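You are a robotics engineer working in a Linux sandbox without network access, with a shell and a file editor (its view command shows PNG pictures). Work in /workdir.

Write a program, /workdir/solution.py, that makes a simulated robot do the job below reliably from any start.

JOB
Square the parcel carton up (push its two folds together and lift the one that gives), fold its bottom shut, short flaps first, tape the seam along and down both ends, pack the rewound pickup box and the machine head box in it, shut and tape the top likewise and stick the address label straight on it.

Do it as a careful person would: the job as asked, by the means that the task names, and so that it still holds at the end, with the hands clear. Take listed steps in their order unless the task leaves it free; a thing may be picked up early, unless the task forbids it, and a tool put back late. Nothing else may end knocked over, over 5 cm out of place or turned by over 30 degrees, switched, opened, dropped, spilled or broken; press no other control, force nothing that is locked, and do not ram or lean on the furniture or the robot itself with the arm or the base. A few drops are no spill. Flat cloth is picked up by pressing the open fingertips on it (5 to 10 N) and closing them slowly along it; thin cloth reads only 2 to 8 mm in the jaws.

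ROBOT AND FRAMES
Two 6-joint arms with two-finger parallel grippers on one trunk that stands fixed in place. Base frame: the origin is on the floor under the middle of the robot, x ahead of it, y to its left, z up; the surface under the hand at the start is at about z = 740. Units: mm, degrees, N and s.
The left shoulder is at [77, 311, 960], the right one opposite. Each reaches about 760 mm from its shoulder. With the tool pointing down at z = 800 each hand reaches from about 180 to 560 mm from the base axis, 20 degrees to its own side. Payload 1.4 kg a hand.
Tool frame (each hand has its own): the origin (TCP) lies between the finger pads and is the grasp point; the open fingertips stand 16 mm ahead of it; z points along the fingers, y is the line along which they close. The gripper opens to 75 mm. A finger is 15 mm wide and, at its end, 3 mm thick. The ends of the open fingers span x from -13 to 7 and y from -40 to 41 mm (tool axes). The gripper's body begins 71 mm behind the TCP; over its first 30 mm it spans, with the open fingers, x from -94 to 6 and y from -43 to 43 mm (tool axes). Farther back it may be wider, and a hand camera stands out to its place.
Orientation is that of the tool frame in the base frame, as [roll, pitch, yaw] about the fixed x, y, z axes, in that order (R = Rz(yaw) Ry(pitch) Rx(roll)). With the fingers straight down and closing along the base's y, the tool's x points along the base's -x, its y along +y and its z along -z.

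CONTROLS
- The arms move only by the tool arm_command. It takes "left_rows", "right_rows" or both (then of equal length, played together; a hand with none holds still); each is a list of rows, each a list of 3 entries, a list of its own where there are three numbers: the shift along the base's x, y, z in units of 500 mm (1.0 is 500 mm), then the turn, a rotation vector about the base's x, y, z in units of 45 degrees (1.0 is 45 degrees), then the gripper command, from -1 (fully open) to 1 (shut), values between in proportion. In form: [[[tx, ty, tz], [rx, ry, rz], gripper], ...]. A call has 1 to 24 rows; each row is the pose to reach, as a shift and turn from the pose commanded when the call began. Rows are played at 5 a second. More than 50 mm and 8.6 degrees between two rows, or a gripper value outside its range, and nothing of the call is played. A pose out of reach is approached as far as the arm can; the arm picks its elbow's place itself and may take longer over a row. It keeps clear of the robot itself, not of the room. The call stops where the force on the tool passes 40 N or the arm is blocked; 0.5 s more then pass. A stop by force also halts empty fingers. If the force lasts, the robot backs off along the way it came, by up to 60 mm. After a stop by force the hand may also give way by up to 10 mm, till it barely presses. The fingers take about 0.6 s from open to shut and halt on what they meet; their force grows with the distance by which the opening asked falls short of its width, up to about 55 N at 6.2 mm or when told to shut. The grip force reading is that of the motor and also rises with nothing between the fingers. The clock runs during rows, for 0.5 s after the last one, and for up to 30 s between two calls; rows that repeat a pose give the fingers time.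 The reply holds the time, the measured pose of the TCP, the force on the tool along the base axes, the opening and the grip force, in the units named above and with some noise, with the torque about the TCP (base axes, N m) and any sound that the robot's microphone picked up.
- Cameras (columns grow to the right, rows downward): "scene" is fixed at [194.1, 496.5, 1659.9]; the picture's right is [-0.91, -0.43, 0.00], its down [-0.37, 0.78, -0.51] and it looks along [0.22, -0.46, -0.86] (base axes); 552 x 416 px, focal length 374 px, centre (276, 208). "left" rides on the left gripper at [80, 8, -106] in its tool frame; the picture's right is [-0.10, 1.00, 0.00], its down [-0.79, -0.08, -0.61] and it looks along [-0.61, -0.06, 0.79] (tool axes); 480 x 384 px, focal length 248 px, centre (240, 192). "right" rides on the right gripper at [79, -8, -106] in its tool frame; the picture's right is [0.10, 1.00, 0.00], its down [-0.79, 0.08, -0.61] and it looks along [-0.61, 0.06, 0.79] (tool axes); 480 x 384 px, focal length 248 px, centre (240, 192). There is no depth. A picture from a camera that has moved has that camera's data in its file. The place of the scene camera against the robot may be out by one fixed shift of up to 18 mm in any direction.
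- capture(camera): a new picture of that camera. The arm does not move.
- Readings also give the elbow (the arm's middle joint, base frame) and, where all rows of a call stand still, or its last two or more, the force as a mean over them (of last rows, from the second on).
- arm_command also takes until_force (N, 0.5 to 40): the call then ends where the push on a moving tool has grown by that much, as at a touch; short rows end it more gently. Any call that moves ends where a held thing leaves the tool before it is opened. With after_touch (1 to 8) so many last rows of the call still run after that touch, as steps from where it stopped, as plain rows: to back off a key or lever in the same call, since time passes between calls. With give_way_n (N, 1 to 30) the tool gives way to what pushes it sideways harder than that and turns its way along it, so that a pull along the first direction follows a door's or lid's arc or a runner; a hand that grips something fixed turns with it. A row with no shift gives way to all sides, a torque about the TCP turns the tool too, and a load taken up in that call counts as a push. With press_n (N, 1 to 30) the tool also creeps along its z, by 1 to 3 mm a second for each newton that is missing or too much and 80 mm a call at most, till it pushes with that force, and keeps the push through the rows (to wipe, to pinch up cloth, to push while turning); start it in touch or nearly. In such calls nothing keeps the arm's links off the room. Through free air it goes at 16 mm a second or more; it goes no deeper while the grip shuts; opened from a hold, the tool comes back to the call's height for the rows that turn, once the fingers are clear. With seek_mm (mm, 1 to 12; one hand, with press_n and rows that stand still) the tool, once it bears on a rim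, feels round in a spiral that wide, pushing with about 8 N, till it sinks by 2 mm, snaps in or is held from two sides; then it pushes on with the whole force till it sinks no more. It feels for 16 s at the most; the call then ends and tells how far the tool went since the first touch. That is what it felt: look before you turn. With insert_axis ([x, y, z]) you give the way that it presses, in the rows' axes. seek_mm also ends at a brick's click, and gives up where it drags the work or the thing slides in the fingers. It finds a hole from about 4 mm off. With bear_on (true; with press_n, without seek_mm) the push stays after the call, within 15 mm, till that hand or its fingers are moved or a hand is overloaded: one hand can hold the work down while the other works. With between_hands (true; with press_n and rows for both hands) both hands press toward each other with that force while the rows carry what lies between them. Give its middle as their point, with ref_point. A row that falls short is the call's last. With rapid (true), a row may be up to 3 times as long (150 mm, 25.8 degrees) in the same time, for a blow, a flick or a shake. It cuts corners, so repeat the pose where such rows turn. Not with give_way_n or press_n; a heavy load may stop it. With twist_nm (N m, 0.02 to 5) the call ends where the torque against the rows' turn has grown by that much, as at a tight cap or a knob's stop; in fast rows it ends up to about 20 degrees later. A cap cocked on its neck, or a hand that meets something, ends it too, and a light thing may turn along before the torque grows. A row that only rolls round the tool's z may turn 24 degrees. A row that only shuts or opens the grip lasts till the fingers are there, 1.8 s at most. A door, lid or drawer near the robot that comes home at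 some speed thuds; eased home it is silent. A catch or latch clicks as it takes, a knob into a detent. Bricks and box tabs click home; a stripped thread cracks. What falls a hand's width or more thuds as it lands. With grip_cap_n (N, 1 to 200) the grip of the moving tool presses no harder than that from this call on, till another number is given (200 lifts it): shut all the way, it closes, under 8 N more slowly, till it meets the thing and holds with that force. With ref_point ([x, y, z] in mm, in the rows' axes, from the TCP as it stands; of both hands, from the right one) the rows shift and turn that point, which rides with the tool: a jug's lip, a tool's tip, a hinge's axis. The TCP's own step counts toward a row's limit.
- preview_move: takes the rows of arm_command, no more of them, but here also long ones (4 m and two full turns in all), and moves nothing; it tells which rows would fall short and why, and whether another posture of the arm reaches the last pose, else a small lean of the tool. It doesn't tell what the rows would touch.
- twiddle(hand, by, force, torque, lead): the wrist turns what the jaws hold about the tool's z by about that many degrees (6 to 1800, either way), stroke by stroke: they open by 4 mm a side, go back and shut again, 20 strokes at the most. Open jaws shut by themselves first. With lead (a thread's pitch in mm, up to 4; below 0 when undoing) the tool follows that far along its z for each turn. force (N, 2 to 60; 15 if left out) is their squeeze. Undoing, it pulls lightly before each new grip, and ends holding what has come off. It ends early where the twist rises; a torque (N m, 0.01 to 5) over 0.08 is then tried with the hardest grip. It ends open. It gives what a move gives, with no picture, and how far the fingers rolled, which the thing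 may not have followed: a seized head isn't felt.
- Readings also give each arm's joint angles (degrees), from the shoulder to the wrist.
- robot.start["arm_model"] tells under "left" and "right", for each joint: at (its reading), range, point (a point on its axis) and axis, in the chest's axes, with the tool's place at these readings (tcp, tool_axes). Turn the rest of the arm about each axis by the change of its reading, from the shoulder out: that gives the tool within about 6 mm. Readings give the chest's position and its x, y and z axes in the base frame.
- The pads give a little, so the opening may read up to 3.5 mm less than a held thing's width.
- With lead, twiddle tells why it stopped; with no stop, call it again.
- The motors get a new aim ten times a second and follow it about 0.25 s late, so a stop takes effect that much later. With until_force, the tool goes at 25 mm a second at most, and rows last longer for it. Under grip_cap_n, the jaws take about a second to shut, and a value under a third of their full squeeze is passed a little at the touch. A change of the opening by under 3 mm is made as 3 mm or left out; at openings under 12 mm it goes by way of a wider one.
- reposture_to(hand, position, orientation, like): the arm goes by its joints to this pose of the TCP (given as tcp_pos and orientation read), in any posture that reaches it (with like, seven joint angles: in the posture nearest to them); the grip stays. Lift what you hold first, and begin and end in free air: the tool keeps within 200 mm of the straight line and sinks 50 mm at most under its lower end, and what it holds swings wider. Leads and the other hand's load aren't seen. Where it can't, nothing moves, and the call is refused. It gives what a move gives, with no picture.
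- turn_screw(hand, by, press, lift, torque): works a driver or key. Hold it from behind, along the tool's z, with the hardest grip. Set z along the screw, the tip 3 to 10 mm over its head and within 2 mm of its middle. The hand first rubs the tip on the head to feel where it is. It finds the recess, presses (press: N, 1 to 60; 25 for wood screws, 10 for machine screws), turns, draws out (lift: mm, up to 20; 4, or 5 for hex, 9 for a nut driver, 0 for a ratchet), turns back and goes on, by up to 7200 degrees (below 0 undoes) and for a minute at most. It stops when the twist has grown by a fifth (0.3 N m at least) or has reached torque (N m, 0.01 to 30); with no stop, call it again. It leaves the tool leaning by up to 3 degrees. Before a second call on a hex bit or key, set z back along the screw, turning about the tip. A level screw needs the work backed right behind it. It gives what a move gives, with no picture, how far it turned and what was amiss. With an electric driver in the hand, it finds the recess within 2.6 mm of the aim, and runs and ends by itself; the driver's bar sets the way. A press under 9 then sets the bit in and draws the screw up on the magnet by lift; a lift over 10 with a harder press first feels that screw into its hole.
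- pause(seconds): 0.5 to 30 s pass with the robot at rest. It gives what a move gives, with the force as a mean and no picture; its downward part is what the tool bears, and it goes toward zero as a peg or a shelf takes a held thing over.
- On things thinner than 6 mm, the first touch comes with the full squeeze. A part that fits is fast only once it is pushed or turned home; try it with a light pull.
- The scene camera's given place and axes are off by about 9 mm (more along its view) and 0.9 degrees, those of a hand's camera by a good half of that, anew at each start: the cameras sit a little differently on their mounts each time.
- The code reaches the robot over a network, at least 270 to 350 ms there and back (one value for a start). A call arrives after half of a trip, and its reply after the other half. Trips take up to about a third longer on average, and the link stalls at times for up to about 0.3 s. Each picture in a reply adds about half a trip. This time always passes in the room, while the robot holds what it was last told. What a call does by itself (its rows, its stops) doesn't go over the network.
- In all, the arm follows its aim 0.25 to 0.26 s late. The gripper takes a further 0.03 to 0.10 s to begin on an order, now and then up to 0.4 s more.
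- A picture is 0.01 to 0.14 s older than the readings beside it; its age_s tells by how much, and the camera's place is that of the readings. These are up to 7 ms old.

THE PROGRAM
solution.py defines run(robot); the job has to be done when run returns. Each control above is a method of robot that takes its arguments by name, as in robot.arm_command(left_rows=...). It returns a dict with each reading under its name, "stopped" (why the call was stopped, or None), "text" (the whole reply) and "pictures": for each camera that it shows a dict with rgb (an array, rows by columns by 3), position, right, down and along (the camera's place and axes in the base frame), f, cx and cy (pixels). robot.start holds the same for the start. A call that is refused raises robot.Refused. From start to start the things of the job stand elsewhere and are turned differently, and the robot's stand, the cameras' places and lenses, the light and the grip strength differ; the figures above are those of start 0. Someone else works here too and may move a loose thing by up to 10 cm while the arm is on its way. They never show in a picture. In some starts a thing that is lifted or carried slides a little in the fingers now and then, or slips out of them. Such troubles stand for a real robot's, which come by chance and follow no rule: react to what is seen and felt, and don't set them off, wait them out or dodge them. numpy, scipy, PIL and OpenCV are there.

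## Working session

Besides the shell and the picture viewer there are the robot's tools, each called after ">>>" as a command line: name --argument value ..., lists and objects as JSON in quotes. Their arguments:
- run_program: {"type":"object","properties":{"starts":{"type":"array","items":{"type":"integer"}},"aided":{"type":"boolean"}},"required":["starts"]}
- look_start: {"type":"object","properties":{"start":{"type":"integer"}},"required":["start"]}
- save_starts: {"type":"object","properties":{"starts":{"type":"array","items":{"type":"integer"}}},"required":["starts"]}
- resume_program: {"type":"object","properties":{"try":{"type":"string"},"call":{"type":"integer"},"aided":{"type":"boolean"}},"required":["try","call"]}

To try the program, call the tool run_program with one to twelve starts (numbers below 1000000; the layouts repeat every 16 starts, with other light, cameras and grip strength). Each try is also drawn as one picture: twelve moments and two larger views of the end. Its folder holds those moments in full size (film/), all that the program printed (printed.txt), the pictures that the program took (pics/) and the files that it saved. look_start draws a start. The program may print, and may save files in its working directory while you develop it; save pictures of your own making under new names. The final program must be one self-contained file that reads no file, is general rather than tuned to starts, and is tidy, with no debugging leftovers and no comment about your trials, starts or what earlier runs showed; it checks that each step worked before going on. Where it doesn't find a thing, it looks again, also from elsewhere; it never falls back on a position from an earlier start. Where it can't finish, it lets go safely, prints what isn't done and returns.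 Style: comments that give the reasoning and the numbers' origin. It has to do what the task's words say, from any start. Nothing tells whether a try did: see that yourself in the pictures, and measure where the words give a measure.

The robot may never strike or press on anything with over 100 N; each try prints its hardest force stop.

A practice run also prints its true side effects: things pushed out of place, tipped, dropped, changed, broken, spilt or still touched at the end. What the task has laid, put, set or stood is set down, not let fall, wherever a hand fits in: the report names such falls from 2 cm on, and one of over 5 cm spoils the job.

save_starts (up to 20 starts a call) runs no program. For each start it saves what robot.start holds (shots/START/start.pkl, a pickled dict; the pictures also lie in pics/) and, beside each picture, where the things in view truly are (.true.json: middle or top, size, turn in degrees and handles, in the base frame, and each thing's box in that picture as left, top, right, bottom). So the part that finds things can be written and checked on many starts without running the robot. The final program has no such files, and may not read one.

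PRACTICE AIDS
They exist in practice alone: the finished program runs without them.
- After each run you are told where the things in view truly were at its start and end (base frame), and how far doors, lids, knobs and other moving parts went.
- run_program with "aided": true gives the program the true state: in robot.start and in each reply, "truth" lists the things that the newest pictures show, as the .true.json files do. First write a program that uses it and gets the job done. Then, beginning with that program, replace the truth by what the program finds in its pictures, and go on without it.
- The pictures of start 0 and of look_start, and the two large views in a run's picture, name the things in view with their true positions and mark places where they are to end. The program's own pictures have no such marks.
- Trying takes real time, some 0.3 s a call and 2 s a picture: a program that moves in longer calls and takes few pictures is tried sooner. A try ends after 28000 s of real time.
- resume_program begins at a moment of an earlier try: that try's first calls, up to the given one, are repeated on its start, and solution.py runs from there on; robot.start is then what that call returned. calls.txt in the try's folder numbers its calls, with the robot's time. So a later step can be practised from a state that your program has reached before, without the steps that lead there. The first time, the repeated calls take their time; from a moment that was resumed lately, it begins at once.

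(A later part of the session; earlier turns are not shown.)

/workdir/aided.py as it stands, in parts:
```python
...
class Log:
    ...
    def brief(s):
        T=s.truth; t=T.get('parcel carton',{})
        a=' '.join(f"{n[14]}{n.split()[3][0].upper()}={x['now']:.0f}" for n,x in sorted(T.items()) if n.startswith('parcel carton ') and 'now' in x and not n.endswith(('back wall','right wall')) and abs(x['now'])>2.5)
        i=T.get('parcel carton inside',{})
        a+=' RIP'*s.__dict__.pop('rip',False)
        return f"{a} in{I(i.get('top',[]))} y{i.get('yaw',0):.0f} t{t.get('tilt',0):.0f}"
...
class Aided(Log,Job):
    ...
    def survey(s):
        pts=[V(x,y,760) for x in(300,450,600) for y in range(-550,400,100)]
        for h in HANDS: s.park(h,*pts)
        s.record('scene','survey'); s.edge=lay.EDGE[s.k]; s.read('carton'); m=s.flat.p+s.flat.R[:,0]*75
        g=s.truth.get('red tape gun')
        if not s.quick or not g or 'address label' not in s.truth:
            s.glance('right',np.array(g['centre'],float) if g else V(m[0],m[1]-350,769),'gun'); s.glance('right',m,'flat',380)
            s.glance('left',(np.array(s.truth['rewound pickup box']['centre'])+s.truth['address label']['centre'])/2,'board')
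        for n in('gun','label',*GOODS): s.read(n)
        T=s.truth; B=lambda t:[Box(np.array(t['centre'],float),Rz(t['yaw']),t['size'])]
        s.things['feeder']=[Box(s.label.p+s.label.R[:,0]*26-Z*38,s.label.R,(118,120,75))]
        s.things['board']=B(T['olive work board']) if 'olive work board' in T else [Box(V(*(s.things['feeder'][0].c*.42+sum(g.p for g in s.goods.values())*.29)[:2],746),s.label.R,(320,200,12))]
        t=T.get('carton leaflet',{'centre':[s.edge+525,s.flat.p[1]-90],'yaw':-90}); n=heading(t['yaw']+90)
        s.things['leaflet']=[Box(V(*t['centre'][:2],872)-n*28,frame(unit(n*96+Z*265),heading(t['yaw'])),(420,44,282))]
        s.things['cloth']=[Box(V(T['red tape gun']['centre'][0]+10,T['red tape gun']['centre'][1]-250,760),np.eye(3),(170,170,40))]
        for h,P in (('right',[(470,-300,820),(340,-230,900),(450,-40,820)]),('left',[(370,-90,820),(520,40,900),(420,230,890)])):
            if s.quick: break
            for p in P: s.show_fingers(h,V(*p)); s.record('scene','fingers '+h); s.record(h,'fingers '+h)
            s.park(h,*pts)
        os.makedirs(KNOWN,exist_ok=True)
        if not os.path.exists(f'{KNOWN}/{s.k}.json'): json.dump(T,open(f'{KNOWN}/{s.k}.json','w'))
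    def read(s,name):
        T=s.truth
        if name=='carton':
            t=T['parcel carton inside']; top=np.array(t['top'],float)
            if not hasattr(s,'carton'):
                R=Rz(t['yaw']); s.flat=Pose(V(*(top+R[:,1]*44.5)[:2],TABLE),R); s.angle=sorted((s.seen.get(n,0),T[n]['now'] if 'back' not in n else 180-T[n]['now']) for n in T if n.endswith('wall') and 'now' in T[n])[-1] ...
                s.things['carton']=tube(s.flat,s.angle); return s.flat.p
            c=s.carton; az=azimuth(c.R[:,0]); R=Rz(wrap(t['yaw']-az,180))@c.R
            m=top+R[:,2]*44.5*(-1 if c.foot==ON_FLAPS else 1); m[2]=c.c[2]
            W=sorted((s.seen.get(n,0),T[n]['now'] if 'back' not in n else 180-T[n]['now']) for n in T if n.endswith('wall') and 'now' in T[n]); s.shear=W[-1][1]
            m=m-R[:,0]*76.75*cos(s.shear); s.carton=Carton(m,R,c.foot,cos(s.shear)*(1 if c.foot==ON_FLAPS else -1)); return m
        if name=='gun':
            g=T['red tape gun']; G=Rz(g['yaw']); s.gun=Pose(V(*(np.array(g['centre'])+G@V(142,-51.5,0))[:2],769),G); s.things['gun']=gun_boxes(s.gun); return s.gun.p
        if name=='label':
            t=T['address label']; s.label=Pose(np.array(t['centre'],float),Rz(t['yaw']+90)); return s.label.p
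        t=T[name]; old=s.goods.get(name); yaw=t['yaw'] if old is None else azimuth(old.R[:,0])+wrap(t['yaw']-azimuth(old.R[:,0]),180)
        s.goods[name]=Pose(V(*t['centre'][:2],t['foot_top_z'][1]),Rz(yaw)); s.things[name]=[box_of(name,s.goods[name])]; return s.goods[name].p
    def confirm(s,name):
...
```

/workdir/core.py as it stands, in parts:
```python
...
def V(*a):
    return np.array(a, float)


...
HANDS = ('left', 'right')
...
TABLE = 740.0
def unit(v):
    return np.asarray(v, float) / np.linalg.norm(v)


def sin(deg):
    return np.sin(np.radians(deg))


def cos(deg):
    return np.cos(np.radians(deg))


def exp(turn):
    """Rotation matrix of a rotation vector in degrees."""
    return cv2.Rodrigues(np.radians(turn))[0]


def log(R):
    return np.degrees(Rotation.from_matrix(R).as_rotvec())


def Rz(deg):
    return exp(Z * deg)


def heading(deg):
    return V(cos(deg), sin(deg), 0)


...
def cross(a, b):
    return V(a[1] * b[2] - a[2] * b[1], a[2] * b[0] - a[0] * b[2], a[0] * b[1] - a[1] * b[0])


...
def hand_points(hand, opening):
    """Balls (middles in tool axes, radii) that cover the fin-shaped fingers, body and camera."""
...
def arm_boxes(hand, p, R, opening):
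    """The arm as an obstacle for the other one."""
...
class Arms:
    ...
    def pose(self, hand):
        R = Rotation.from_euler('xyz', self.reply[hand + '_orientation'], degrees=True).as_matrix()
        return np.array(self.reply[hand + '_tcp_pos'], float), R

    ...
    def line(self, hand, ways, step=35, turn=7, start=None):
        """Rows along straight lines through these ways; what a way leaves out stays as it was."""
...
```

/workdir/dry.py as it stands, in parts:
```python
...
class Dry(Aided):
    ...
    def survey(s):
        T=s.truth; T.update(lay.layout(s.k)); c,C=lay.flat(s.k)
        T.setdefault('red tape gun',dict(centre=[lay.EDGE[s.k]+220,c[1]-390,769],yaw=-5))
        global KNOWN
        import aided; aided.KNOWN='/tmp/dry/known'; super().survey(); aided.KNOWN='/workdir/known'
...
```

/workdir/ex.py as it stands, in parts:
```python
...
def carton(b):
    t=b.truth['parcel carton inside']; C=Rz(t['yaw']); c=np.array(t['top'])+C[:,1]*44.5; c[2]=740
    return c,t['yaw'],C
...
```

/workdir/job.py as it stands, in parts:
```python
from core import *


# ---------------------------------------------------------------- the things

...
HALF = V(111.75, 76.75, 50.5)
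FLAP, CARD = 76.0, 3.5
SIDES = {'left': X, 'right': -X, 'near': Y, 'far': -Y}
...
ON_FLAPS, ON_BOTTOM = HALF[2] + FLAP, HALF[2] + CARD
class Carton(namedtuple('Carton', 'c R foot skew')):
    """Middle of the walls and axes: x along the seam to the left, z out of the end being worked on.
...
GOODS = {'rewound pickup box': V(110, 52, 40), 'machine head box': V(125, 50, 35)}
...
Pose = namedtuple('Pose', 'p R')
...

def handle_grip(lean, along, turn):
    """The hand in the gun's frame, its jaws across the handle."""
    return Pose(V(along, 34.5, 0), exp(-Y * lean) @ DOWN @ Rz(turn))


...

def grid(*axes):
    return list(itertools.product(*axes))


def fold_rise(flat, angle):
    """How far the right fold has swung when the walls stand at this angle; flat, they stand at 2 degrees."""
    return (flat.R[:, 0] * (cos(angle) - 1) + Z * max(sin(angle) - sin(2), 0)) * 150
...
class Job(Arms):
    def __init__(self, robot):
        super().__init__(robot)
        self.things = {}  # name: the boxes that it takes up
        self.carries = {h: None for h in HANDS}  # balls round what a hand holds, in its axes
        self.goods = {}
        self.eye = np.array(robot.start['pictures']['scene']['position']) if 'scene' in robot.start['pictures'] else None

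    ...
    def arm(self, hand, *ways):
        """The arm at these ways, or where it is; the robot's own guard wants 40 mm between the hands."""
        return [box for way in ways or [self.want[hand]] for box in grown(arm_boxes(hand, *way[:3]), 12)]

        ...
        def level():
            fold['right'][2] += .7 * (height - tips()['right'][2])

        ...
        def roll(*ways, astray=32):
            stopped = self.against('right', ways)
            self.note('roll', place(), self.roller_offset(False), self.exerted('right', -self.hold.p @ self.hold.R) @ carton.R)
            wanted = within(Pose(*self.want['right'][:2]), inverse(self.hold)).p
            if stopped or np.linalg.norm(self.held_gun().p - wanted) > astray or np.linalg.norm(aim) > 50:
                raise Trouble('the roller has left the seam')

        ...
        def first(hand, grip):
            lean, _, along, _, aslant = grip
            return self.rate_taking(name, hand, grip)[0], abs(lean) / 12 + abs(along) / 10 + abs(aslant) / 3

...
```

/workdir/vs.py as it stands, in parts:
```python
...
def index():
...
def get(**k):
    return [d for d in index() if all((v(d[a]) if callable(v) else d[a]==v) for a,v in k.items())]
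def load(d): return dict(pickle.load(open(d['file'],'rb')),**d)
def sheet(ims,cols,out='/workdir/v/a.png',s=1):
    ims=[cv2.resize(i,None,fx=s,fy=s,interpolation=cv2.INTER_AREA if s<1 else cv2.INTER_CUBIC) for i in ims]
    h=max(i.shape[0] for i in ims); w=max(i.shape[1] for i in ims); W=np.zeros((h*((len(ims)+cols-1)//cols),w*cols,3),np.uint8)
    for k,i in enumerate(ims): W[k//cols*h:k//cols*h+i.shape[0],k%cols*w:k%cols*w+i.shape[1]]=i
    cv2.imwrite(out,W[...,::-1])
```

View /workdir/v/a.png

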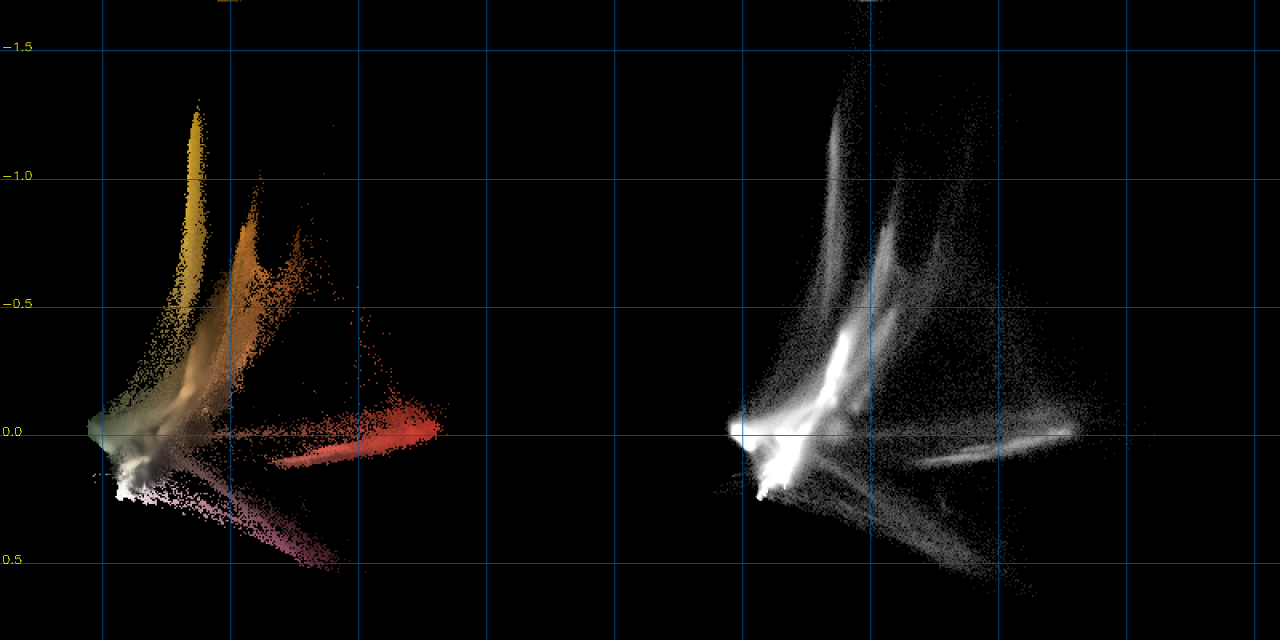

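```bash
cd /workdir; python3 - <<'E'
s=open('job.py').read()
a=s.index("# ---------------------------------------------------------------- the things"); b=s.index("def handle_grip(")
things=s[a:b]
open('things.py','w').write("from core import *\n\n\n"+things.rstrip()+"\n\n\ndef grid(*axes):\n    return list(itertools.product(*axes))\n")
s="from eyes import *\n\n\n# ---------------------------------------------------------------- grips and ways\n\n"+s[b:]
s=s.replace("def grid(*axes):\n    return list(itertools.product(*axes))\n\n\n","")
open('job.py','w').write(s)
E
cat > eyes.py <<'E'
from things import *


# ---------------------------------------------------------------- seeing

# Ranges of log(red / green), log(blue / green) and log brightness. Each is taken against
# the table's green, which cancels the light and the camera's colour cast.
COLOURS = {'table': ((-.3, .075), (-.13, .13), (-1.5, .6)),
           'card': ((.22, .66), (-.6, -.03), (-3, 1.2)),
           'orange': ((.42, 1.1), (-3, -.3), (-3, 1.2)),
           'tape': ((.4, 1), (-3, -.55), (-3, 1.2)),
           'red': ((.68, 2), (-.25, .22), (-1.2, 1.2)),
           'purple': ((.33, 1.3), (.2, .9), (-3, 1.2)),
           'white': ((-.1, .28), (-.02, .4), (.2, 2)),
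           'black': ((.04, .3), (.06, .5), (-4, -.15)),
           'board': ((.06, .6), (-.6, .06), (-1.2, .8))}
SOFTNESS = V(.015, .02, .06)

# A convex flat piece of a thing. Faces of one patch show no edge between them.
Face = namedtuple('Face', 'corners colour patch')
Fit = namedtuple('Fit', 'values outline inside seen score')


def prism(pose, outline, low, high, colour, patch):
    """Top and sides of an upright prism."""
    top, foot = (pose.p + np.c_[outline, np.full(len(outline), z)] @ pose.R.T for z in (high, low))
    sides = [np.array([top[i - 1], top[i], foot[i], foot[i - 1]]) for i in range(len(top) * (high > low))]
    return [Face(corners, colour, patch) for corners in [top] + sides]


def oblong(x0, x1, y0, y1):
    return np.array([(x0, y0), (x1, y0), (x1, y1), (x0, y1)], float)


def disc(x, y, radius):
    return np.array([(x + radius * cos(a), y + radius * sin(a)) for a in range(0, 360, 24)]) * 1.0


def placed(x, y, z, yaw):
    return Pose(V(x, y, z), Rz(yaw))


def carton_faces(carton, flaps, feet=(0, 0, 0, 0)):
    """Walls and flaps; feet are the angles of the flaps at the other end, while those are open."""
    shear = V(1, 0, 0), V(carton.skew, np.sqrt(1 - carton.skew ** 2), 0), Z
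    panels = []
    for n, *angles in zip(SIDES.values(), flaps, feet):
        middle, along = n * HALF, cross(Z, n)
        wall, flap = (along * (abs(along) @ HALF + more) for more in (0, -4.75))
        panels.append([middle - wall, middle + wall, middle + wall, middle - wall] + np.outer((-1, -1, 1, 1), Z * HALF[2]))
        for end, angle in zip((1, -1), angles):
            if end > 0 or carton.foot == ON_FLAPS:
                hinge = middle + Z * end * (HALF[2] + (CARD - 8 * abs(n[0])) * max(sin(angle), 0) / 2)
                edge = hinge + (Z * end * cos(angle) - n * sin(angle)) * (FLAP - 2 * abs(n[0]))
                panels.append([hinge - flap, hinge + flap, edge + flap, edge - flap])
    if carton.foot == ON_BOTTOM:
        panels.append(np.c_[oblong(-1, 1, -1, 1) * HALF[:2], np.full(4, -ON_BOTTOM)])
    return [Face(corners, 'card', k) for k, corners in enumerate(carton.c + np.array(panels) @ shear @ carton.R.T)]


def gun_faces(x, y, yaw):
    gun = placed(x, y, TABLE + 29, yaw)
    return (prism(gun, disc(-107, 60, 54.5), -25, 25, 'orange', 0) + prism(gun, disc(-107, 60, 37.3), 27, 27, 'red', 1)
            + prism(gun, oblong(-295, -175, 23.5, 45.5), -16, 16, 'red', 2))


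def box_faces(name, z, x, y, yaw):
    (length, width, height), top = GOODS[name], placed(x, y, z, yaw)
    outline = oblong(-1, 1, -1, 1) * (length, width) / 2
    return (prism(top, outline, -height, 0, 'purple' if 'pickup' in name else 'orange', 0)
            + prism(top, outline - np.sign(outline) * 5, .3, .3, 'white', 1))


def feeder_faces(x, y, yaw):
    label = placed(x, y, TABLE + 87, yaw)
    return prism(label, oblong(-33, 85, -60, 60), -75, -1, 'black', 0) + prism(label, oblong(-57, 57, -38, 38), 0, 0, 'white', 1)


def leaflet_faces(x, y, yaw):
    return [Face(V(x, y, TABLE + 4) + np.array([(0, -210, 0), (0, 210, 0), (96, 210, 262), (96, -210, 262)]) @ Rz(yaw).T, 'white', 0)]


class View:
    """A picture, and where its camera is."""

    def __init__(self, picture, camera, green=None):
        self.camera, self.f = camera, picture['f']
        self.centre = V(picture['cx'], picture['cy']) - .5
        self.rgb = np.sqrt(picture['rgb'].astype(np.float32))
        logs = np.log(cv2.GaussianBlur(picture['rgb'].astype(np.float32), (0, 0), .7) + 4)
        r, g, b = np.moveaxis(logs, -1, 0)
        table = (2 * g - r - b > .2) & (g > r) & (g > np.log(50))
        self.green = np.median(logs[table], 0) if green is None or table.mean() > .08 else green
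        r, g, b = np.moveaxis(logs - self.green, -1, 0)
        self.tones, self.maps = np.dstack([r - g, b - g, (r + g + b) / 3]), {}
        self.open = np.ones(r.shape, np.float32)

    def like(self, colour):
        """How surely each pixel has this colour, from 0 to 1."""
        if colour not in self.maps:
            low, high = np.float32(COLOURS[colour]).T
            within_ = (np.minimum(self.tones - low, high - self.tones) / np.float32(SOFTNESS)).min(-1)
            self.maps[colour] = (1 + np.tanh(within_ / 2)) / 2
        return self.maps[colour]

    def project(self, points):
        local = (points - self.camera.p) @ self.camera.R
        return self.centre + self.f * local[..., :2] / np.maximum(local[..., 2:], 5)

    def rays(self, pixels):
        return np.concatenate([(pixels - self.centre) / self.f, np.ones_like(pixels[..., :1])], -1) @ self.camera.R.T

    def onto(self, points, z):
        """Where the lines of sight through these points meet a level."""
        rays = points - self.camera.p
        return self.camera.p + rays * (z - self.camera.p[2]) / np.minimum(rays[..., 2:], -1e-3)

    def read(self, image, pixels):
        flat = np.float32(pixels.reshape(-1, pixels.shape[-2], 2))
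        return cv2.remap(image, flat, None, cv2.INTER_LINEAR).reshape(pixels.shape[:-1] + image.shape[2:])

    def hide(self, points, margin=2):
        """Leaves out what lies behind the hull of these points."""
        hull = cv2.convexHull(np.int32(np.clip(self.project(points), -3000, 3000)))
        cv2.fillConvexPoly(self.open, hull, 0)
        cv2.polylines(self.open, [hull], True, 0, 2 * margin)

    def hit(self, faces, pixels):
        """The number of the face that shows at each pixel, or -1."""
        rays, found, nearest = self.rays(pixels), np.full(len(pixels), -1), np.zeros(len(pixels))
        for k, face in enumerate(faces):
            corners = face.corners - self.camera.p
            following = np.roll(corners, -1, 0)
            planes = corners[:, [1, 2, 0]] * following[:, [2, 0, 1]] - corners[:, [2, 0, 1]] * following[:, [1, 2, 0]]
            normal = planes.sum(0)
            away = normal @ corners[0]
            nearness = rays @ normal / (away + 1e-9)
            shows = (nearness > nearest) & (rays @ planes.T * away > 0).all(1)
            found[shows], nearest[shows] = k, nearness[shows]
        return found

    def search(self, model, guesses, z, middle, reach):
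        """Slides each guess, whose first two values are x and y, over the picture as seen from above
        at this height. Returns them with their best x and y, the best one first."""
        step, drawings = 3, []
        for guess in guesses:
            faces = sorted(model(*middle[:2], *guess), key=lambda face: face.corners[:, 2].mean())
            drawings.append([(self.onto(face.corners, z)[:, :2] - middle[:2], face.colour) for face in faces])
        every = np.vstack([corners for drawing in drawings for corners, _ in drawing])
        low, size, spare = every.min(0) - 15, np.int32((np.ptp(every, axis=0) + 30) / step), int(reach / step)
        xs, ys = (middle[i] + low[i] + step * np.arange(-spare, size[i] + spare) for i in (0, 1))
        pixels = self.project(np.dstack([*np.meshgrid(xs, ys), np.full((len(ys), len(xs)), z)]))
        colours = sorted({colour for _, colour in drawings[0]})
        seen = self.read(self.open, pixels)
        maps = cv2.merge([(self.read(self.like(colour), pixels) - .3) * seen for colour in colours])
        found = []
        for guess, drawing in zip(guesses, drawings):
            shape = np.zeros((size[1], size[0], len(colours)), np.float32)
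            for corners, colour in drawing:
                cv2.fillConvexPoly(shape, np.int32((corners - low) / step * 16), [float(colour == c) for c in colours], shift=4)
            # Round the thing its colours must end.
            rim = cv2.dilate(shape.max(-1), np.ones((7, 7))) - shape.max(-1)
            _, score, _, at = cv2.minMaxLoc(cv2.matchTemplate(maps, shape - .5 * rim[..., None], cv2.TM_CCORR))
            found.append((score, V(*middle[:2] + step * (np.array(at) - spare), *guess)))
        return [values for _, values in sorted(found, key=lambda pair: -pair[0])]

    def edges(self, faces, reach):
        """Looks across the visible edges for where they are in the picture. Returns, for points on
        them: their weights on the corners, normals, offsets, sureness, and whether colours part there."""
        corners = self.project(np.vstack([face.corners for face in faces]))
        counts = np.array([len(face.corners) for face in faces])
        owner, starts = np.repeat(np.arange(len(faces)), counts), np.cumsum(counts) - counts
        following = starts[owner] + (np.arange(len(owner)) + 1 - starts[owner]) % counts[owner]
        along = corners[following] - corners
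        lengths = np.linalg.norm(along, axis=1) + 1e-6
        parts = np.clip(np.round(lengths / 8), 1, 24).astype(int)
        edge = np.repeat(np.arange(len(owner)), parts)
        share = (np.arange(len(edge)) - (np.cumsum(parts) - parts)[edge] + .5) / parts[edge]
        points, tangents = corners[edge] + along[edge] * share[:, None], (along / lengths[:, None])[edge]
        normals = tangents[:, ::-1] * (1, -1)
        middles = np.add.reduceat(corners, starts) / counts[:, None]
        normals *= np.sign(((points - middles[owner[edge]]) * normals).sum(1))[:, None]
        inner, outer = self.hit(faces, np.vstack([points - normals * .2, points + normals * 1.2])).reshape(2, -1)
        patches, colours = (np.array([face[i] for face in faces] + [end]) for i, end in ((2, -1), (1, '')))
        keep = ((inner == owner[edge]) & (patches[inner] != patches[outer]) & (lengths[edge] > 3)
                & (self.read(self.open, points[None])[0] > .99))
        # An edge that lies on another face is left to the face in front, whose own edge it is.
        edge, share, points, tangents, normals, inner, outer = (a[keep] for a in (edge, share, points, tangents, normals, inner, outer))
        if not len(edge):
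            return None
        offsets = np.arange(-reach - 3, reach + 3.1, .5)
        spread = np.minimum(lengths / parts, 8)[edge, None, None, None] * V(-.37, -.12, .12, .37)[:, None, None]
        pixels = points[:, None, None] + normals[:, None, None] * offsets[:, None] + tangents[:, None, None] * spread

        def sides(profile, near, far):
            n = len(offsets) - 12
            return [np.mean([profile[:, 6 + sign * k:6 + sign * k + n] for k in range(near, far + 1)], 0) for sign in (-1, 1)]

        contrast = np.linalg.norm(np.subtract(*sides(self.read(self.rgb, pixels).mean(1), 1, 3)), axis=-1)
        own = np.zeros(pixels.shape[::2])
        for colour in set(colours[inner]):
            own[colours[inner] == colour] = self.read(self.like(colour), pixels[colours[inner] == colour]).mean(1)
        (inside, outside), parting = sides(own, 2, 5), colours[inner] != colours[outer]
        sure = np.where(parting[:, None], inside * (1 - .85 * outside), np.minimum(inside, outside))
        sure *= contrast / (contrast + 1.5) * np.minimum(*sides(self.read(self.open, pixels).min(1), 1, 4))
        offsets = offsets[6:-6]
        best = np.argmax(sure * np.exp(-(offsets / reach) ** 2 / 2), 1)[:, None]
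        around = np.clip(best + np.arange(-3, 4), 0, len(offsets) - 1)
        peak = np.take_along_axis(contrast, around, 1) ** 4 + 1e-9
        weights = np.zeros((len(edge), len(owner)))
        weights[np.arange(len(edge)), edge], weights[np.arange(len(edge)), following[edge]] = 1 - share, share
        return weights, normals, (offsets[around] * peak).sum(1) / peak.sum(1), np.take_along_axis(sure, best, 1)[:, 0], parting

    def fit(self, model, start, spread, usual=None, reaches=(7, 5, 4, 3, 2, 2)):
        """Moves a model's values till its edges lie on the picture's. They may stray from the usual
        ones by about their spread."""
        def corners(values):
            return self.project(np.vstack([face.corners for face in model(*values)]))

        values, spread = np.array(start, float), np.array(spread, float)
        usual, outline = np.array(start if usual is None else usual, float), 0
        for reach in reaches:
            found = self.edges(model(*values), reach)
            if found is None:
                break
            weights, normals, offsets, sure, parting = found
            now = corners(values)
            J = np.array([((weights @ (corners(values + e * .2) - now)) * normals).sum(1) * 5 for e in np.eye(len(values))]).T
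            # The card's thickness and the picture's blur widen every outline alike.
            J, prior = np.c_[J, parting], np.r_[spread, .3] ** -2.0
            change = np.zeros(len(prior))
            for scale in np.geomspace(reach, reach / 4, 5):
                weight = sure ** 2 / (1 + ((offsets - J @ change) / scale) ** 2) ** 2
                change = np.linalg.solve(J.T * weight @ J + np.diag(prior), J.T * weight @ offsets + prior * np.r_[usual - values, 0])
            values += change[:-1]
            outline = ((sure > .2) & (abs(offsets - J @ change) < 1.2))[parting].sum() / max(parting.sum(), 8)
        return Fit(values, outline, *self.judge(model(*values)))

    def judge(self, faces):
        """The share of the faces that has its colour, the share that is in sight, and a score that
        grows with each pixel that they explain, by its colour and by being as bright as its face."""
        corners = self.project(np.vstack([face.corners for face in faces]))
        low, high = np.maximum(corners.min(0), -200), np.minimum(corners.max(0), 750)
        step = max(1, np.sqrt(abs(np.prod(high - low)) / 6000))
        pixels = np.dstack(np.meshgrid(*[np.arange(a, b + step, step) for a, b in zip(low, np.maximum(low, high))]))
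        hit = self.hit(faces, pixels.reshape(-1, 2)).reshape(pixels.shape[:2])
        seen, bright = self.read(self.open, pixels) > .99, self.read(self.tones, pixels)[..., 2]
        likes = {colour: self.read(self.like(colour), pixels) for colour in {face.colour for face in faces}}
        right = uneven = 0
        for k, face in enumerate(faces):
            mine = seen & (hit == k)
            if mine.any():
                right += likes[face.colour][mine].sum()
                uneven += (np.minimum(abs(bright[mine] - np.median(bright[mine])), .5) * likes[face.colour][mine]).sum()
        shown = (seen & (hit >= 0)).sum()
        return right / max(shown, 1), shown / max((hit >= 0).sum(), 1), (2 * right - shown - 1.5 * uneven) * step ** 2


def corners_of(box):
    return box.c + np.array(grid(*[(-.5, .5)] * 3)) * box.size @ box.R.T


def camera_of(picture):
    return Pose(np.array(picture['position'], float), np.array([picture[axis] for axis in ('right', 'down', 'along')], float).T)


def hide_arm(view, hand, p, R, opening, own=False):
    """The hand's own camera sees between its fingers, and nothing of the arm."""
    points = hand_points(hand, opening)[0]
    fingers = points[points[:, 2] > -71]
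    for part in *(fingers[fingers[:, 1] * side >= 0] for side in (-1, 1)), np.array(grid((-94, 12), (-60, 60), (-66, -100))):
        view.hide(p + part @ R.T, 12 if own else 5)
    for box in [] if own else arm_boxes(hand, p, R, opening)[4:]:
        view.hide(corners_of(box), 6)
E
cat >> vs.py <<'E'
from eyes import *
def truth(d): return {t['name']:t for t in d['truth'] or []}
def view(d,fix=None,arms=True):
    cam=camera_of(d['pic'])
    if fix is not None and d['cam']=='scene': cam=Pose(cam.p+fix[:3],exp(fix[3:])@cam.R)
    v=View(d['pic'],cam); v.pic=d['pic']['rgb']
    if arms:
        for h in HANDS:
            if d['cam'] in ('scene',h): hide_arm(v,h,*d['pose'][h],d['opening'][h],d['cam']==h)
    return v
def drawn(v,faces,s=2,box=None,text='',pad=25):
    im=v.pic.copy(); im[v.open<.5]=im[v.open<.5]//2+np.uint8([0,0,70]); im=cv2.resize(im,None,fx=s,fy=s,interpolation=cv2.INTER_CUBIC)
    for F in faces:
        e=v.edges(F,2)
        if e is None: continue
        w,n,o,sure,part=e; P=w@v.project(np.vstack([f.corners for f in F]))
        for p,nn,oo,ss in zip(P,n,o,sure):
            t=nn[::-1]*(1,-1)*2; a,b=(np.int32(((p+k*t)+.5)*s*16-8) for k in(-1,1)); cv2.line(im,tuple(map(int,a)),tuple(map(int,b)),(0,255,255) if ss>.2 and abs(oo)<1.2 else (255,0,255),1,cv2.LINE_AA,4)
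    if box=='auto':
        P=v.project(np.vstack([f.corners for F in faces for f in F])); m=(P.min(0)+P.max(0))/2; r=np.ptp(P,axis=0).max()/2+pad
        M=np.array([[1,0,-(m[0]-r)*s],[0,1,-(m[1]-r)*s]]); im=cv2.warpAffine(im,M.round(),(int(2*r*s),)*2); im=cv2.resize(im,(400,400),interpolation=cv2.INTER_AREA)
    for i,t in enumerate(text.split('\n')): cv2.putText(im,t,(3,13+15*i),0,.45,(255,255,0),1,cv2.LINE_AA)
    return im
def lying(x,y,az,angle,foot=ON_FLAPS): return Carton(V(x,y,TABLE+2+max(76.75*sin(angle),2)),exp(heading(az)*-90)@Rz(az),foot,cos(angle))
def true_models(T):
    M={}
    if 'parcel carton inside' in T:
        t=T['parcel carton inside']; R=Rz(t['yaw']); p=np.array(t['top'],float)+R[:,1]*44.5+R[:,0]*76.75
        M['flat']=(lambda x,y,az:carton_faces(lying(x,y,az,1.5),(0,0,0,0)),V(p[0],p[1],t['yaw']+180))
    if 'red tape gun' in T:
        g=T['red tape gun']; p=np.array(g['centre'])+Rz(g['yaw'])@V(142,-51.5,0); M['gun']=(gun_faces,V(p[0],p[1],g['yaw']))
    if 'address label' in T: t=T['address label']; M['label']=(feeder_faces,V(*t['centre'][:2],t['yaw']+90))
    for n in GOODS:
        if n in T: t=T[n]; M[n]=(functools.partial(box_faces,n,t['foot_top_z'][1]),V(*t['centre'][:2],t['yaw']))
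    return M
E
cat > v1.py <<'E'
from vs import *
import time
np.set_printoptions(precision=1,suppress=True,linewidth=200)
S={}
for d in get(tag='survey'): S.setdefault(d['k'],d)
ims=[]; FIX={}
for k in sorted(S):
    d=load(S[k]); v=view(d); T=truth(d); M=true_models(T); out=[]; F=[]; t0=time.time(); obs=[]
    for n,(model,tv) in M.items():
        z=model(*tv)[0].corners[:,2].max()
        g=v.search(model,[(tv[2]+a,) for a in (-4,0,4)],z,tv,60)[0]
        f=v.fit(model,g,(30,30,15)); F.append(model(*f.values)); out.append(f'{n[:5]}{f.values-tv} {f.outline:.2f} {f.inside:.2f} {f.seen:.1f}')
    print(k,' '.join(out),f'{time.time()-t0:.1f}s'); ims.append(drawn(v,F,text=str(k)))
sheet([ims[i] for i in (0,8,9,10)],2,s=.8)
E
python3 v1.py
```

```text
0 flat[-29.6  -6.9  -0.2] 0.93 0.97 1.0 gun[-34.    9.1   1.7] 0.91 0.80 0.9 label[-23.4  -8.6  -0.8] 0.78 0.60 1.0 rewou[-27.9  -7.5  -0.7] 0.79 0.67 1.0 machi[-26.9 -12.3  -0.7] 0.53 0.71 1.0 0.2s
1 flat[ 5.5 -6.  -0.1] 0.91 0.99 1.0 gun[3.  8.8 4.1] 0.84 0.86 0.8 label[ 7.5 -4.6 -0.4] 0.76 0.60 1.0 rewou[ 7.6 -5.1 -0.7] 1.00 0.85 1.0 machi[ 9.5 -5.1 -0.8] 0.98 0.79 1.0 0.2s
2 flat[ 4.8 -0.5  0.4] 0.98 0.99 1.0 gun[-1.4 -9.  -4.3] 0.76 0.78 0.6 label[ 1.5 -0.6  0.1] 0.77 0.76 1.0 rewou[ 1.9 -1.4  0.2] 1.00 0.85 1.0 machi[ 3.8 -0.8  0.1] 0.59 0.69 1.0 0.2s
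3 flat[-3.9 24.9 -0.2] 0.98 1.00 1.0 gun[-2.4 24.7  0.4] 0.89 0.86 1.0 label[-3.1 29.8  0.5] 0.64 0.79 1.0 rewou[-4.9 28.6  0.9] 1.00 0.90 1.0 machi[-4.8 28.4  0.8] 0.80 0.76 1.0 0.2s
4 flat[  7.9 -15.8  -0.3] 0.97 1.00 1.0 gun[  7.8 -16.8  -0. ] 0.86 0.88 1.0 label[  6.9 -13.6  -0.5] 0.86 0.77 1.0 rewou[  6.2 -14.3  -0.3] 1.00 0.94 1.0 machi[  7.7 -14.7  -0.2] 0.65 0.76 1.0 0.2s
5 flat[ 9.7 -3.8 -0. ] 0.85 1.00 1.0 gun[12.8 -9.5  0.2] 0.85 0.89 1.0 label[5.3 3.5 0.2] 0.79 0.61 1.0 rewou[ 8.   3.  -0.1] 0.97 0.90 1.0 machi[9.3 4.4 0.4] 0.97 0.77 1.0 0.2s
6 flat[-9.1 37.2  2. ] 0.97 0.99 0.8 label[-21.4  44.9   1.5] 0.81 0.72 1.0 rewou[-23.4  37.8   2.1] 0.79 0.71 1.0 machi[-20.7  40.1   0.9] 0.65 0.71 1.0 0.1s
7 flat[-8.2  1.3  0.3] 0.72 1.00 1.0 gun[-3.5 -2.8  0.7] 0.82 0.92 0.8 label[-8.6  9.3  0.8] 0.84 0.83 1.0 rewou[-10.9   8.5   0.5] 0.91 0.86 1.0 machi[-10.5   7.4   0.5] 0.68 0.78 1.0 0.2s
8 flat[15.   7.   0.3] 0.54 1.00 1.0 label[24.2 20.7 -0.7] 0.79 0.73 1.0 rewou[17.3 17.  -1.2] 0.77 0.73 1.0 machi[18.7 14.3 -0.9] 0.71 0.82 1.0 0.1s
9 flat[32.5  7.8  0.1] 0.78 1.00 1.0 gun[37.2  4.3 -0.4] 0.88 0.87 1.0 label[25.8 14.1 -0.8] 0.63 0.68 1.0 rewou[26.7 14.   0.9] 0.82 0.85 1.0 machi[20.5 19.3  0.2] 0.19 0.69 1.0 0.2s
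10 flat[0.3 3.4 0.9] 0.98 0.99 0.7 gun[-3.7 -2.  -0.3] 0.77 0.90 0.1 label[-3.1 -3.1 -0.6] 0.83 0.71 1.0 rewou[-2.9 -3.8  1.1] 0.81 0.83 1.0 machi[-4.  -3.  -0.2] 0.33 0.49 1.0 0.2s
11 flat[ -4.  -17.9  -0.6] 0.99 0.99 1.0 gun[ -6.4 -17.8  -0.6] 0.86 0.86 1.0 label[ -0.1 -15.6  -0.2] 0.60 0.60 1.0 rewou[  0.8 -16.6  -0.4] 1.00 0.89 1.0 machi[  2.9 -15.3  -0.6] 0.74 0.74 1.0 0.2s
12 flat[ 3.  16.4  0.4] 0.98 1.00 1.0 gun[ 8.2 18.5  1.7] 0.91 0.87 1.0 label[-2.4 19.3 -0. ] 0.58 0.60 1.0 rewou[ 0.1 19.1  0.2] 0.96 0.88 1.0 machi[ 1.  21.7  0.2] 0.60 0.70 1.0 0.2s
13 flat[ 16.3 -17.9  -0.6] 0.90 0.99 1.0 gun[ 15.9 -20.4   0.4] 0.88 0.89 1.0 label[ 16.2 -16.4  -0.2] 0.73 0.65 1.0 rewou[ 17.2 -17.7  -0.2] 0.98 0.88 1.0 machi[ 18.4 -16.2  -0.1] 0.74 0.70 1.0 0.2s
14 flat[10.7 -2.5 -0.1] 0.90 0.99 1.0 gun[13.9 -2.2  0.2] 0.79 0.88 1.0 label[ 7.7 -2.8  0.4] 0.92 0.66 1.0 rewou[ 7.4 -3.6  0.3] 1.00 0.80 1.0 machi[ 6.9 -3.8  0.3] 0.97 0.74 1.0 0.2s
15 flat[ -5.2 -13.2  -0.8] 0.69 1.00 1.0 gun[ -5.3 -16.2  -0.6] 0.88 0.90 1.0 label[ 1.1 -7.1 -0.9] 0.88 0.81 1.0 rewou[-1.7 -8.9 -1. ] 1.00 0.90 1.0 machi[  0.2 -10.1  -0.9] 1.00 0.79 1.0 0.2s
```

View /workdir/v/a.png

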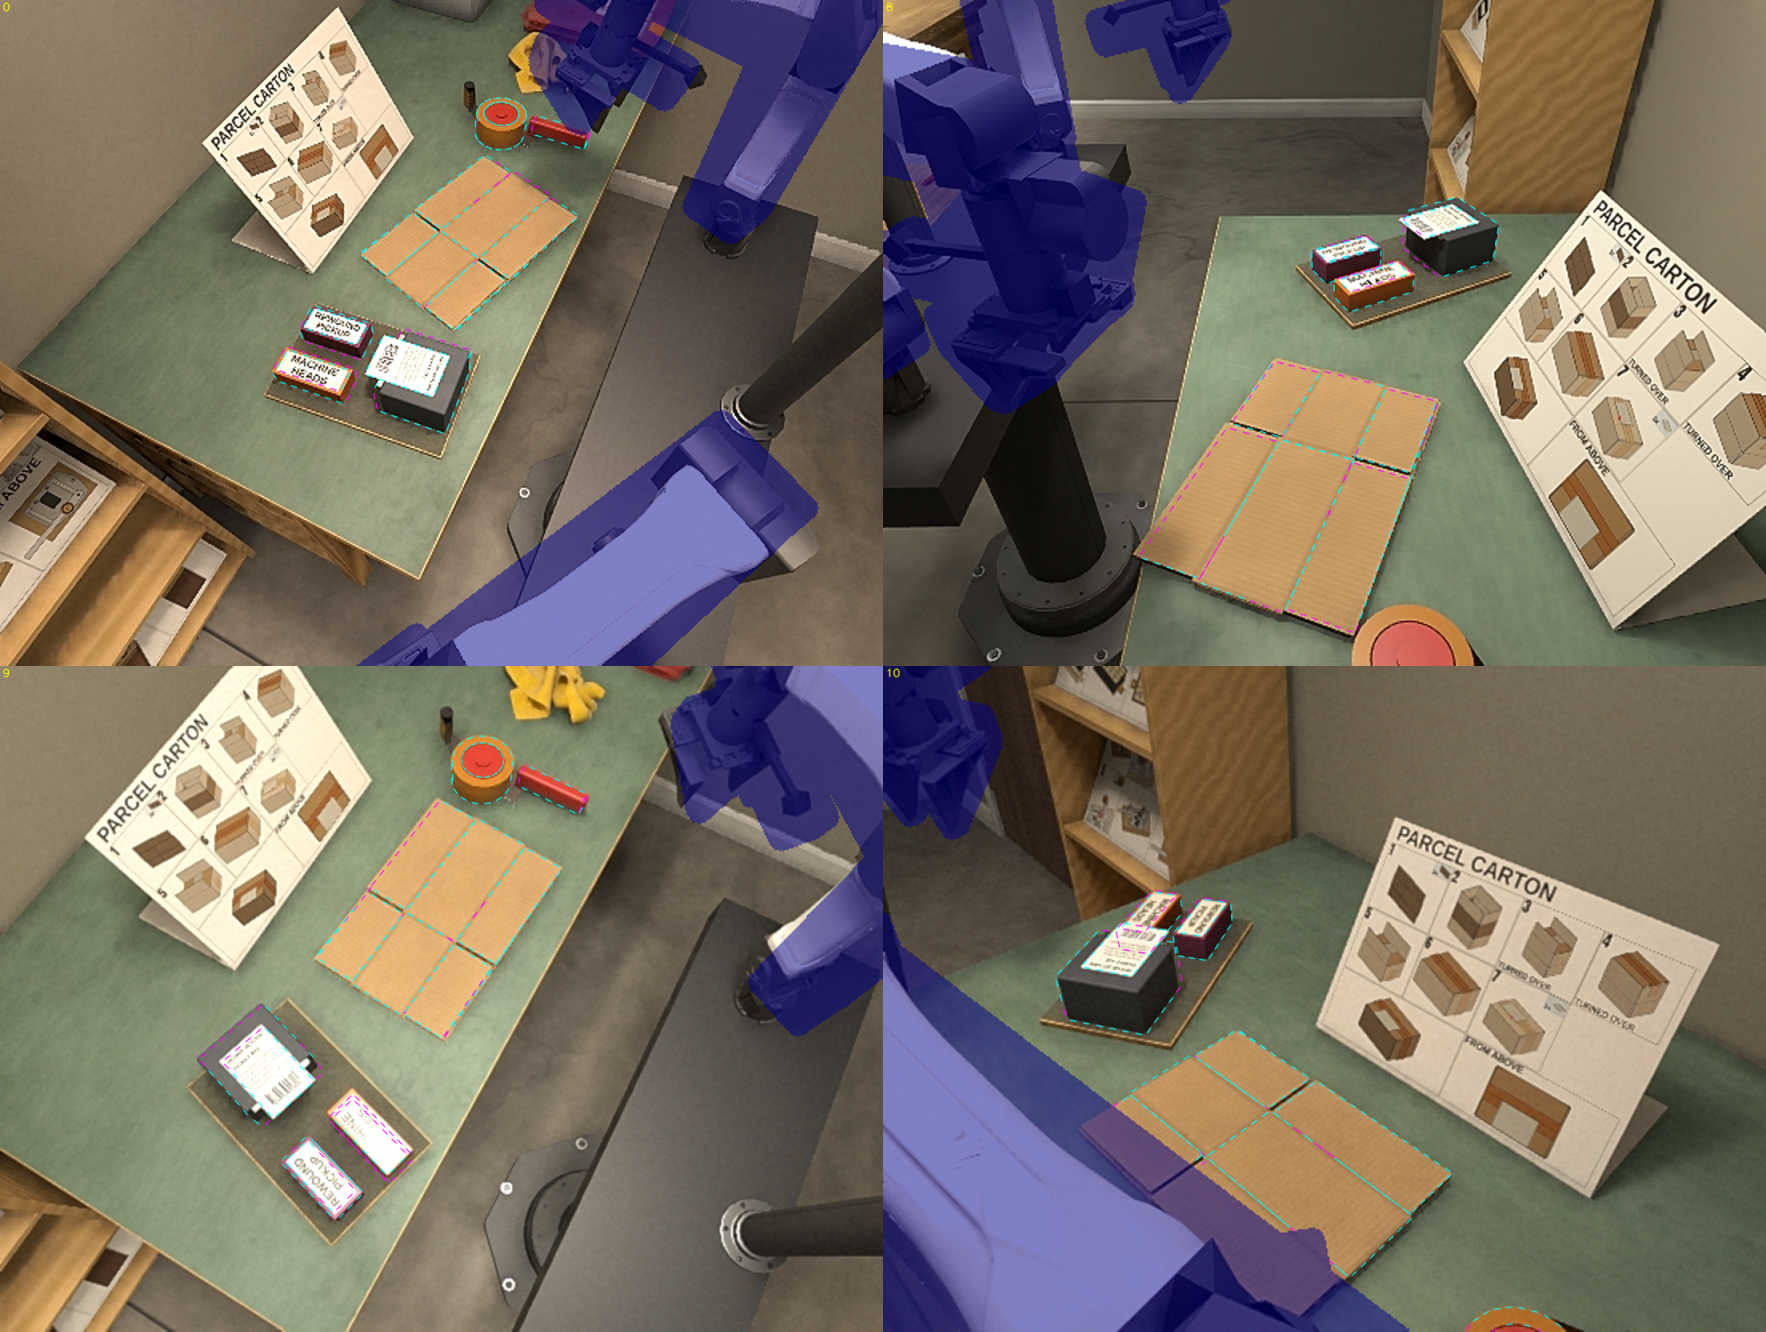

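```bash
cd /workdir; python3 - <<'E'
s=open('eyes.py').read()
s=s.replace("""           'tape':""","""           'rim': ((.27, 1.1), (-3, .03), (-3, 1.2)),
           'tape':""")
s=s.replace("'purple' if 'pickup' in name else 'orange', 0)","'purple' if 'pickup' in name else 'rim', 0)")
s=s.replace("'purple': ((.33, 1.3), (.2, .9)","'purple': ((.27, 1.3), (.17, .9)")
s=s.replace("""    for box in [] if own else arm_boxes(hand, p, R, opening)[4:]:
        view.hide(corners_of(box), 6)""","""    if not own:
        for box in arm_boxes(hand, p, R, opening)[4:6]:
            view.hide(corners_of(box), 5)
        links = ik(hand, p, R)[2]
        ball = np.array([v for v in grid(*[(-1, 0, 1)] * 3) if any(v)])
        for a, b in (BASE[hand], links[0]), (links[0], links[3]), (links[3], links[4]), (links[4], links[5]):
            view.hide(np.vstack([end + 48 * ball / np.linalg.norm(ball, axis=1)[:, None] for end in (a, b)]), 3)""")
open('eyes.py','w').write(s)
E
cat > v2.py <<'E'
from vs import *
np.set_printoptions(precision=1,suppress=True,linewidth=200)
S={}
for d in get(tag='survey'): S.setdefault(d['k'],d)
FIX={}; E={}
for k in sorted(S):
    d=load(S[k]); v=view(d); T=truth(d); M=true_models(T); cam=v.camera
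    obs=[]
    for n,(model,tv) in M.items():
        z=model(*tv)[0].corners[:,2].max()
        f=v.fit(model,v.search(model,[(tv[2]+a,) for a in (-4,0,4)],z,tv,60)[0],(30,30,15))
        if f.seen>.5: obs.append((model(*tv)[0].corners,v.project(model(*f.values)[0].corners)))
    def res(x):
        v.camera=Pose(cam.p+x[:3],exp(x[3:])@cam.R); return np.r_[np.concatenate([(v.project(P).mean(0)-uv.mean(0)).ravel()*3 for P,uv in obs]),x[:3]/12,x[3:]/.6]
    x=least_squares(res,np.zeros(6)).x; v.camera=Pose(cam.p+x[:3],exp(x[3:])@cam.R); c1=v.camera
    F0=[Face(f.corners,f.colour,f.patch+100*i) for i,(m,tv) in enumerate(M.values()) for f in m(*tv)]
    def world(*y):
        y=np.array(y); Rr=exp(y[3:]/10); return [f._replace(corners=(f.corners-c1.p-y[:3])@Rr+c1.p) for f in F0]
    f=v.fit(world,np.zeros(6),(12,12,12,6,6,6),usual=np.r_[-x[:3],-x[3:]*10],reaches=(3,2,2,2))
    x=np.r_[x[:3]+f.values[:3],log(exp(f.values[3:]/10)@exp(x[3:]))]; FIX[k]=x; v=view(d,x); out=[]
    for n,(model,tv) in M.items():
        g=v.fit(model,tv,(30,30,15)); e=g.values-tv; e[:2]=e[:2]@Rz(tv[2])[:2,:2]; out.append(f'{n[:5]}{e}{g.outline:.2f}'); E.setdefault(n,[]).append(e)
    print(k,x,*out)
for n in E: print(n,np.median(E[n],0),np.std(E[n],0))
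pickle.dump(FIX,open('v/fix.pkl','wb'))
E
python3 v2.py
```

```text
0 [ 8.4 12.9  9.4 -0.1 -0.5  0.6] flat[-2.  -0.3  0.1]0.96 gun[-2.6  2.3 -0.3]0.95 label[-0.3  0.1 -0.4]0.78 rewou[ 0.8 -1.5 -0. ]0.86 machi[ 0.1  0.5 -0.4]0.84
1 [-6.5  6.9  1.9 -0.2  0.1  0.3] flat[-2.   0.1  0.2]0.96 gun[2.1 4.2 1.4]0.80 label[-0.   0.2  0. ]0.76 rewou[-0.  -0.3 -0.3]1.00 machi[-1.1  0.4 -0.3]0.98
2 [ 0.1 -1.5  1.3  0.1  0.2 -0.2] flat[ 0.5 -0.2  0.1]0.99 gun[ 0.5 -0.3  0.4]0.83 label[ 0.   0.1 -0.1]0.80 rewou[-0.6  0.5  0. ]1.00 machi[-0.6 -0.8 -0.1]0.84
3 [  7.2 -12.6  -7.4  -0.7   0.   -0.4] flat[ 0.  -0.  -0.2]0.96 gun[-0.2 -0.6 -0. ]0.87 label[-0.3  0.5  0.3]0.77 rewou[0.2 0.1 0.5]0.97 machi[-0.7  0.3  0.7]1.00
4 [-0.4  6.  -2.6  0.4  0.2  0.1] flat[ 0.  -0.2 -0.2]0.99 gun[-0.  -0.9 -0.2]0.86 label[ 0.1 -0.2 -0.5]0.86 rewou[ 0.2  0.9 -0.4]1.00 machi[-0.6  0.1 -0.3]0.79
5 [  3.7  -8.7 -17.6   0.2   0.3  -0.2] flat[-1.7 -0.6  0.3]1.00 gun[-1.  -1.  -0.2]0.90 label[0.3 0.1 0.3]0.81 rewou[ 0.8 -0.3 -0.2]1.00 machi[-0.9 -0.8  0.3]0.97
6 [  0.1 -18.2   1.2  -0.3   0.1  -1.2] flat[ 0.5 -3.8  1. ]0.93 label[-1.9  0.3  0.5]0.81 rewou[-2.7 -3.5  0.6]0.79 machi[-2.5 -1.2 -0.2]1.00
7 [  9.1   2.5 -14.2  -0.   -0.1  -0.6] flat[0.7 0.  0.1]0.96 gun[-0.4 -2.8 -0.3]0.80 label[-0.4  0.2  0.3]0.85 rewou[ 0.1 -0.   0.2]0.97 machi[-0.  -0.   0.1]0.97
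8 [-10.5   1.7  -6.7  -0.2   0.1   0.3] flat[-0.1 -0.   0.1]0.81 label[ 0.9  0.4 -0.4]0.77 rewou[-0.7 -0.4 -0.3]0.77 machi[ 0.2 -0.1 -0.5]0.82
9 [-10.4  -7.5  -9.5  -0.2   0.8  -0.7] flat[-1.3 -0.1 -0. ]0.97 gun[-0.2 -1.4 -0.5]0.90 label[-1.7  0.4 -0.3]0.88 rewou[-3.6  1.2 -0. ]0.60 machi[-7.4  5.9 -0.6]0.35
10 [-0.8 -9.3  5.4  0.1 -0.   0.1] flat[ 0.2 -2.5  0.8]0.94 gun[ 0.8 -3.8  1.7]0.77 label[ 0.7  0.2 -0.1]0.90 rewou[-0.4  1.2  0.5]0.81 machi[-0.7 -1.5 -1.2]0.46
11 [-0.5  9.3  1.6  0.2  0.   0.6] flat[-2.2 -0.2 -0. ]0.99 gun[-0.3  0.3 -0.1]0.86 label[0.2 0.2 0.2]0.60 rewou[ 0.3 -0.1  0.1]0.97 machi[-0.7  0.4  0.3]0.90
12 [ 3.8 -8.6 -7.1 -0.4  0.2 -0.6] flat[-0.3 -0.4 -0.1]1.00 gun[-0.1 -1.2 -0.3]0.86 label[ 0.4  0.5 -0.6]0.56 rewou[ 0.2  0.5 -0. ]1.00 machi[ 0.5 -1.1 -0.2]0.81
13 [-5.8  8.6  4.8  0.4  0.6  0.3] flat[-0.6 -0.1 -0.3]0.98 gun[0.8 1.7 1.1]0.88 label[-0.4 -0.2  0.1]0.82 rewou[ 0.4 -0.2 -0.1]0.98 machi[-1.   0.3  0.3]1.00
14 [-2.5 -0.7  2.4  0.3  0.4 -0.4] flat[ 0.2  0.8 -0.5]0.93 gun[-0.1 -0.1 -0.1]0.78 label[-0.1 -0.3 -0.2]0.92 rewou[ 0.4  0.4 -0.1]1.00 machi[-0.2 -0.3 -0.3]0.95
15 [  5.4   9.9 -12.7  -0.2   0.1   0.3] flat[-1.5  0.7 -0.1]0.94 gun[ 0.   0.2 -0.3]0.84 label[ 0.2 -0.1 -0.6]0.88 rewou[-0.2  0.5 -0.5]1.00 machi[-0.9 -0.4 -0.5]0.98
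flat [-0.2 -0.2  0. ] [1.  1.1 0.4]
gun [-0.1 -0.4 -0.1] [1.  1.9 0.7]
label [ 0.   0.2 -0.1] [0.7 0.2 0.3]
rewound pickup box [ 0.2  0.1 -0. ] [1.2 1.1 0.3]
machine head box [-0.7 -0.1 -0.3] [1.8 1.6 0.4]
```

```bash
cd /workdir; cat > v3.py <<'E'
from vs import *
FIX=pickle.load(open('v/fix.pkl','rb'))
D=get(cam='scene',tag=lambda t:t.startswith('fingers')); ims=[]; A=[]
xs,zs=np.meshgrid(np.arange(-130,60,.5),np.arange(-130,50,.5))
for d in D:
    d=load(d); h=d['tag'].split()[1]; v=view(d,FIX[d['k']],False); p,R=d['pose'][h]
    P=p+np.dstack([xs,0*xs,zs])@R.T; uv=v.project(P); im=v.read(v.pic,uv); 
    b=v.read(v.like('black'),uv); A.append(b); im=im.copy()
    for x,z in[(0,0),(0,16)]: cv2.circle(im,(int((x+130)*2),int((z+130)*2)),3,(0,255,255),1)
    cv2.putText(im,f"{d['k']} {h[0]} {abs(unit(p-v.camera.p)@R[:,1]):.2f}",(3,15),0,.6,(255,255,0)); ims.append(im)
m=np.dstack([np.mean(A,0)*255]*3).astype(np.uint8)
for x in range(-120,60,20): cv2.line(m,((x+130)*2,0),((x+130)*2,360),(255,0,0) if x==0 else (0,90,160)); cv2.line(m,(0,(x+130)*2),(380,(x+130)*2),(255,0,0) if x==0 else (0,90,160))
sheet([m]+ims[1::4][:23],6,s=.75)
E
python3 v3.py
```

```text
(no output)
```

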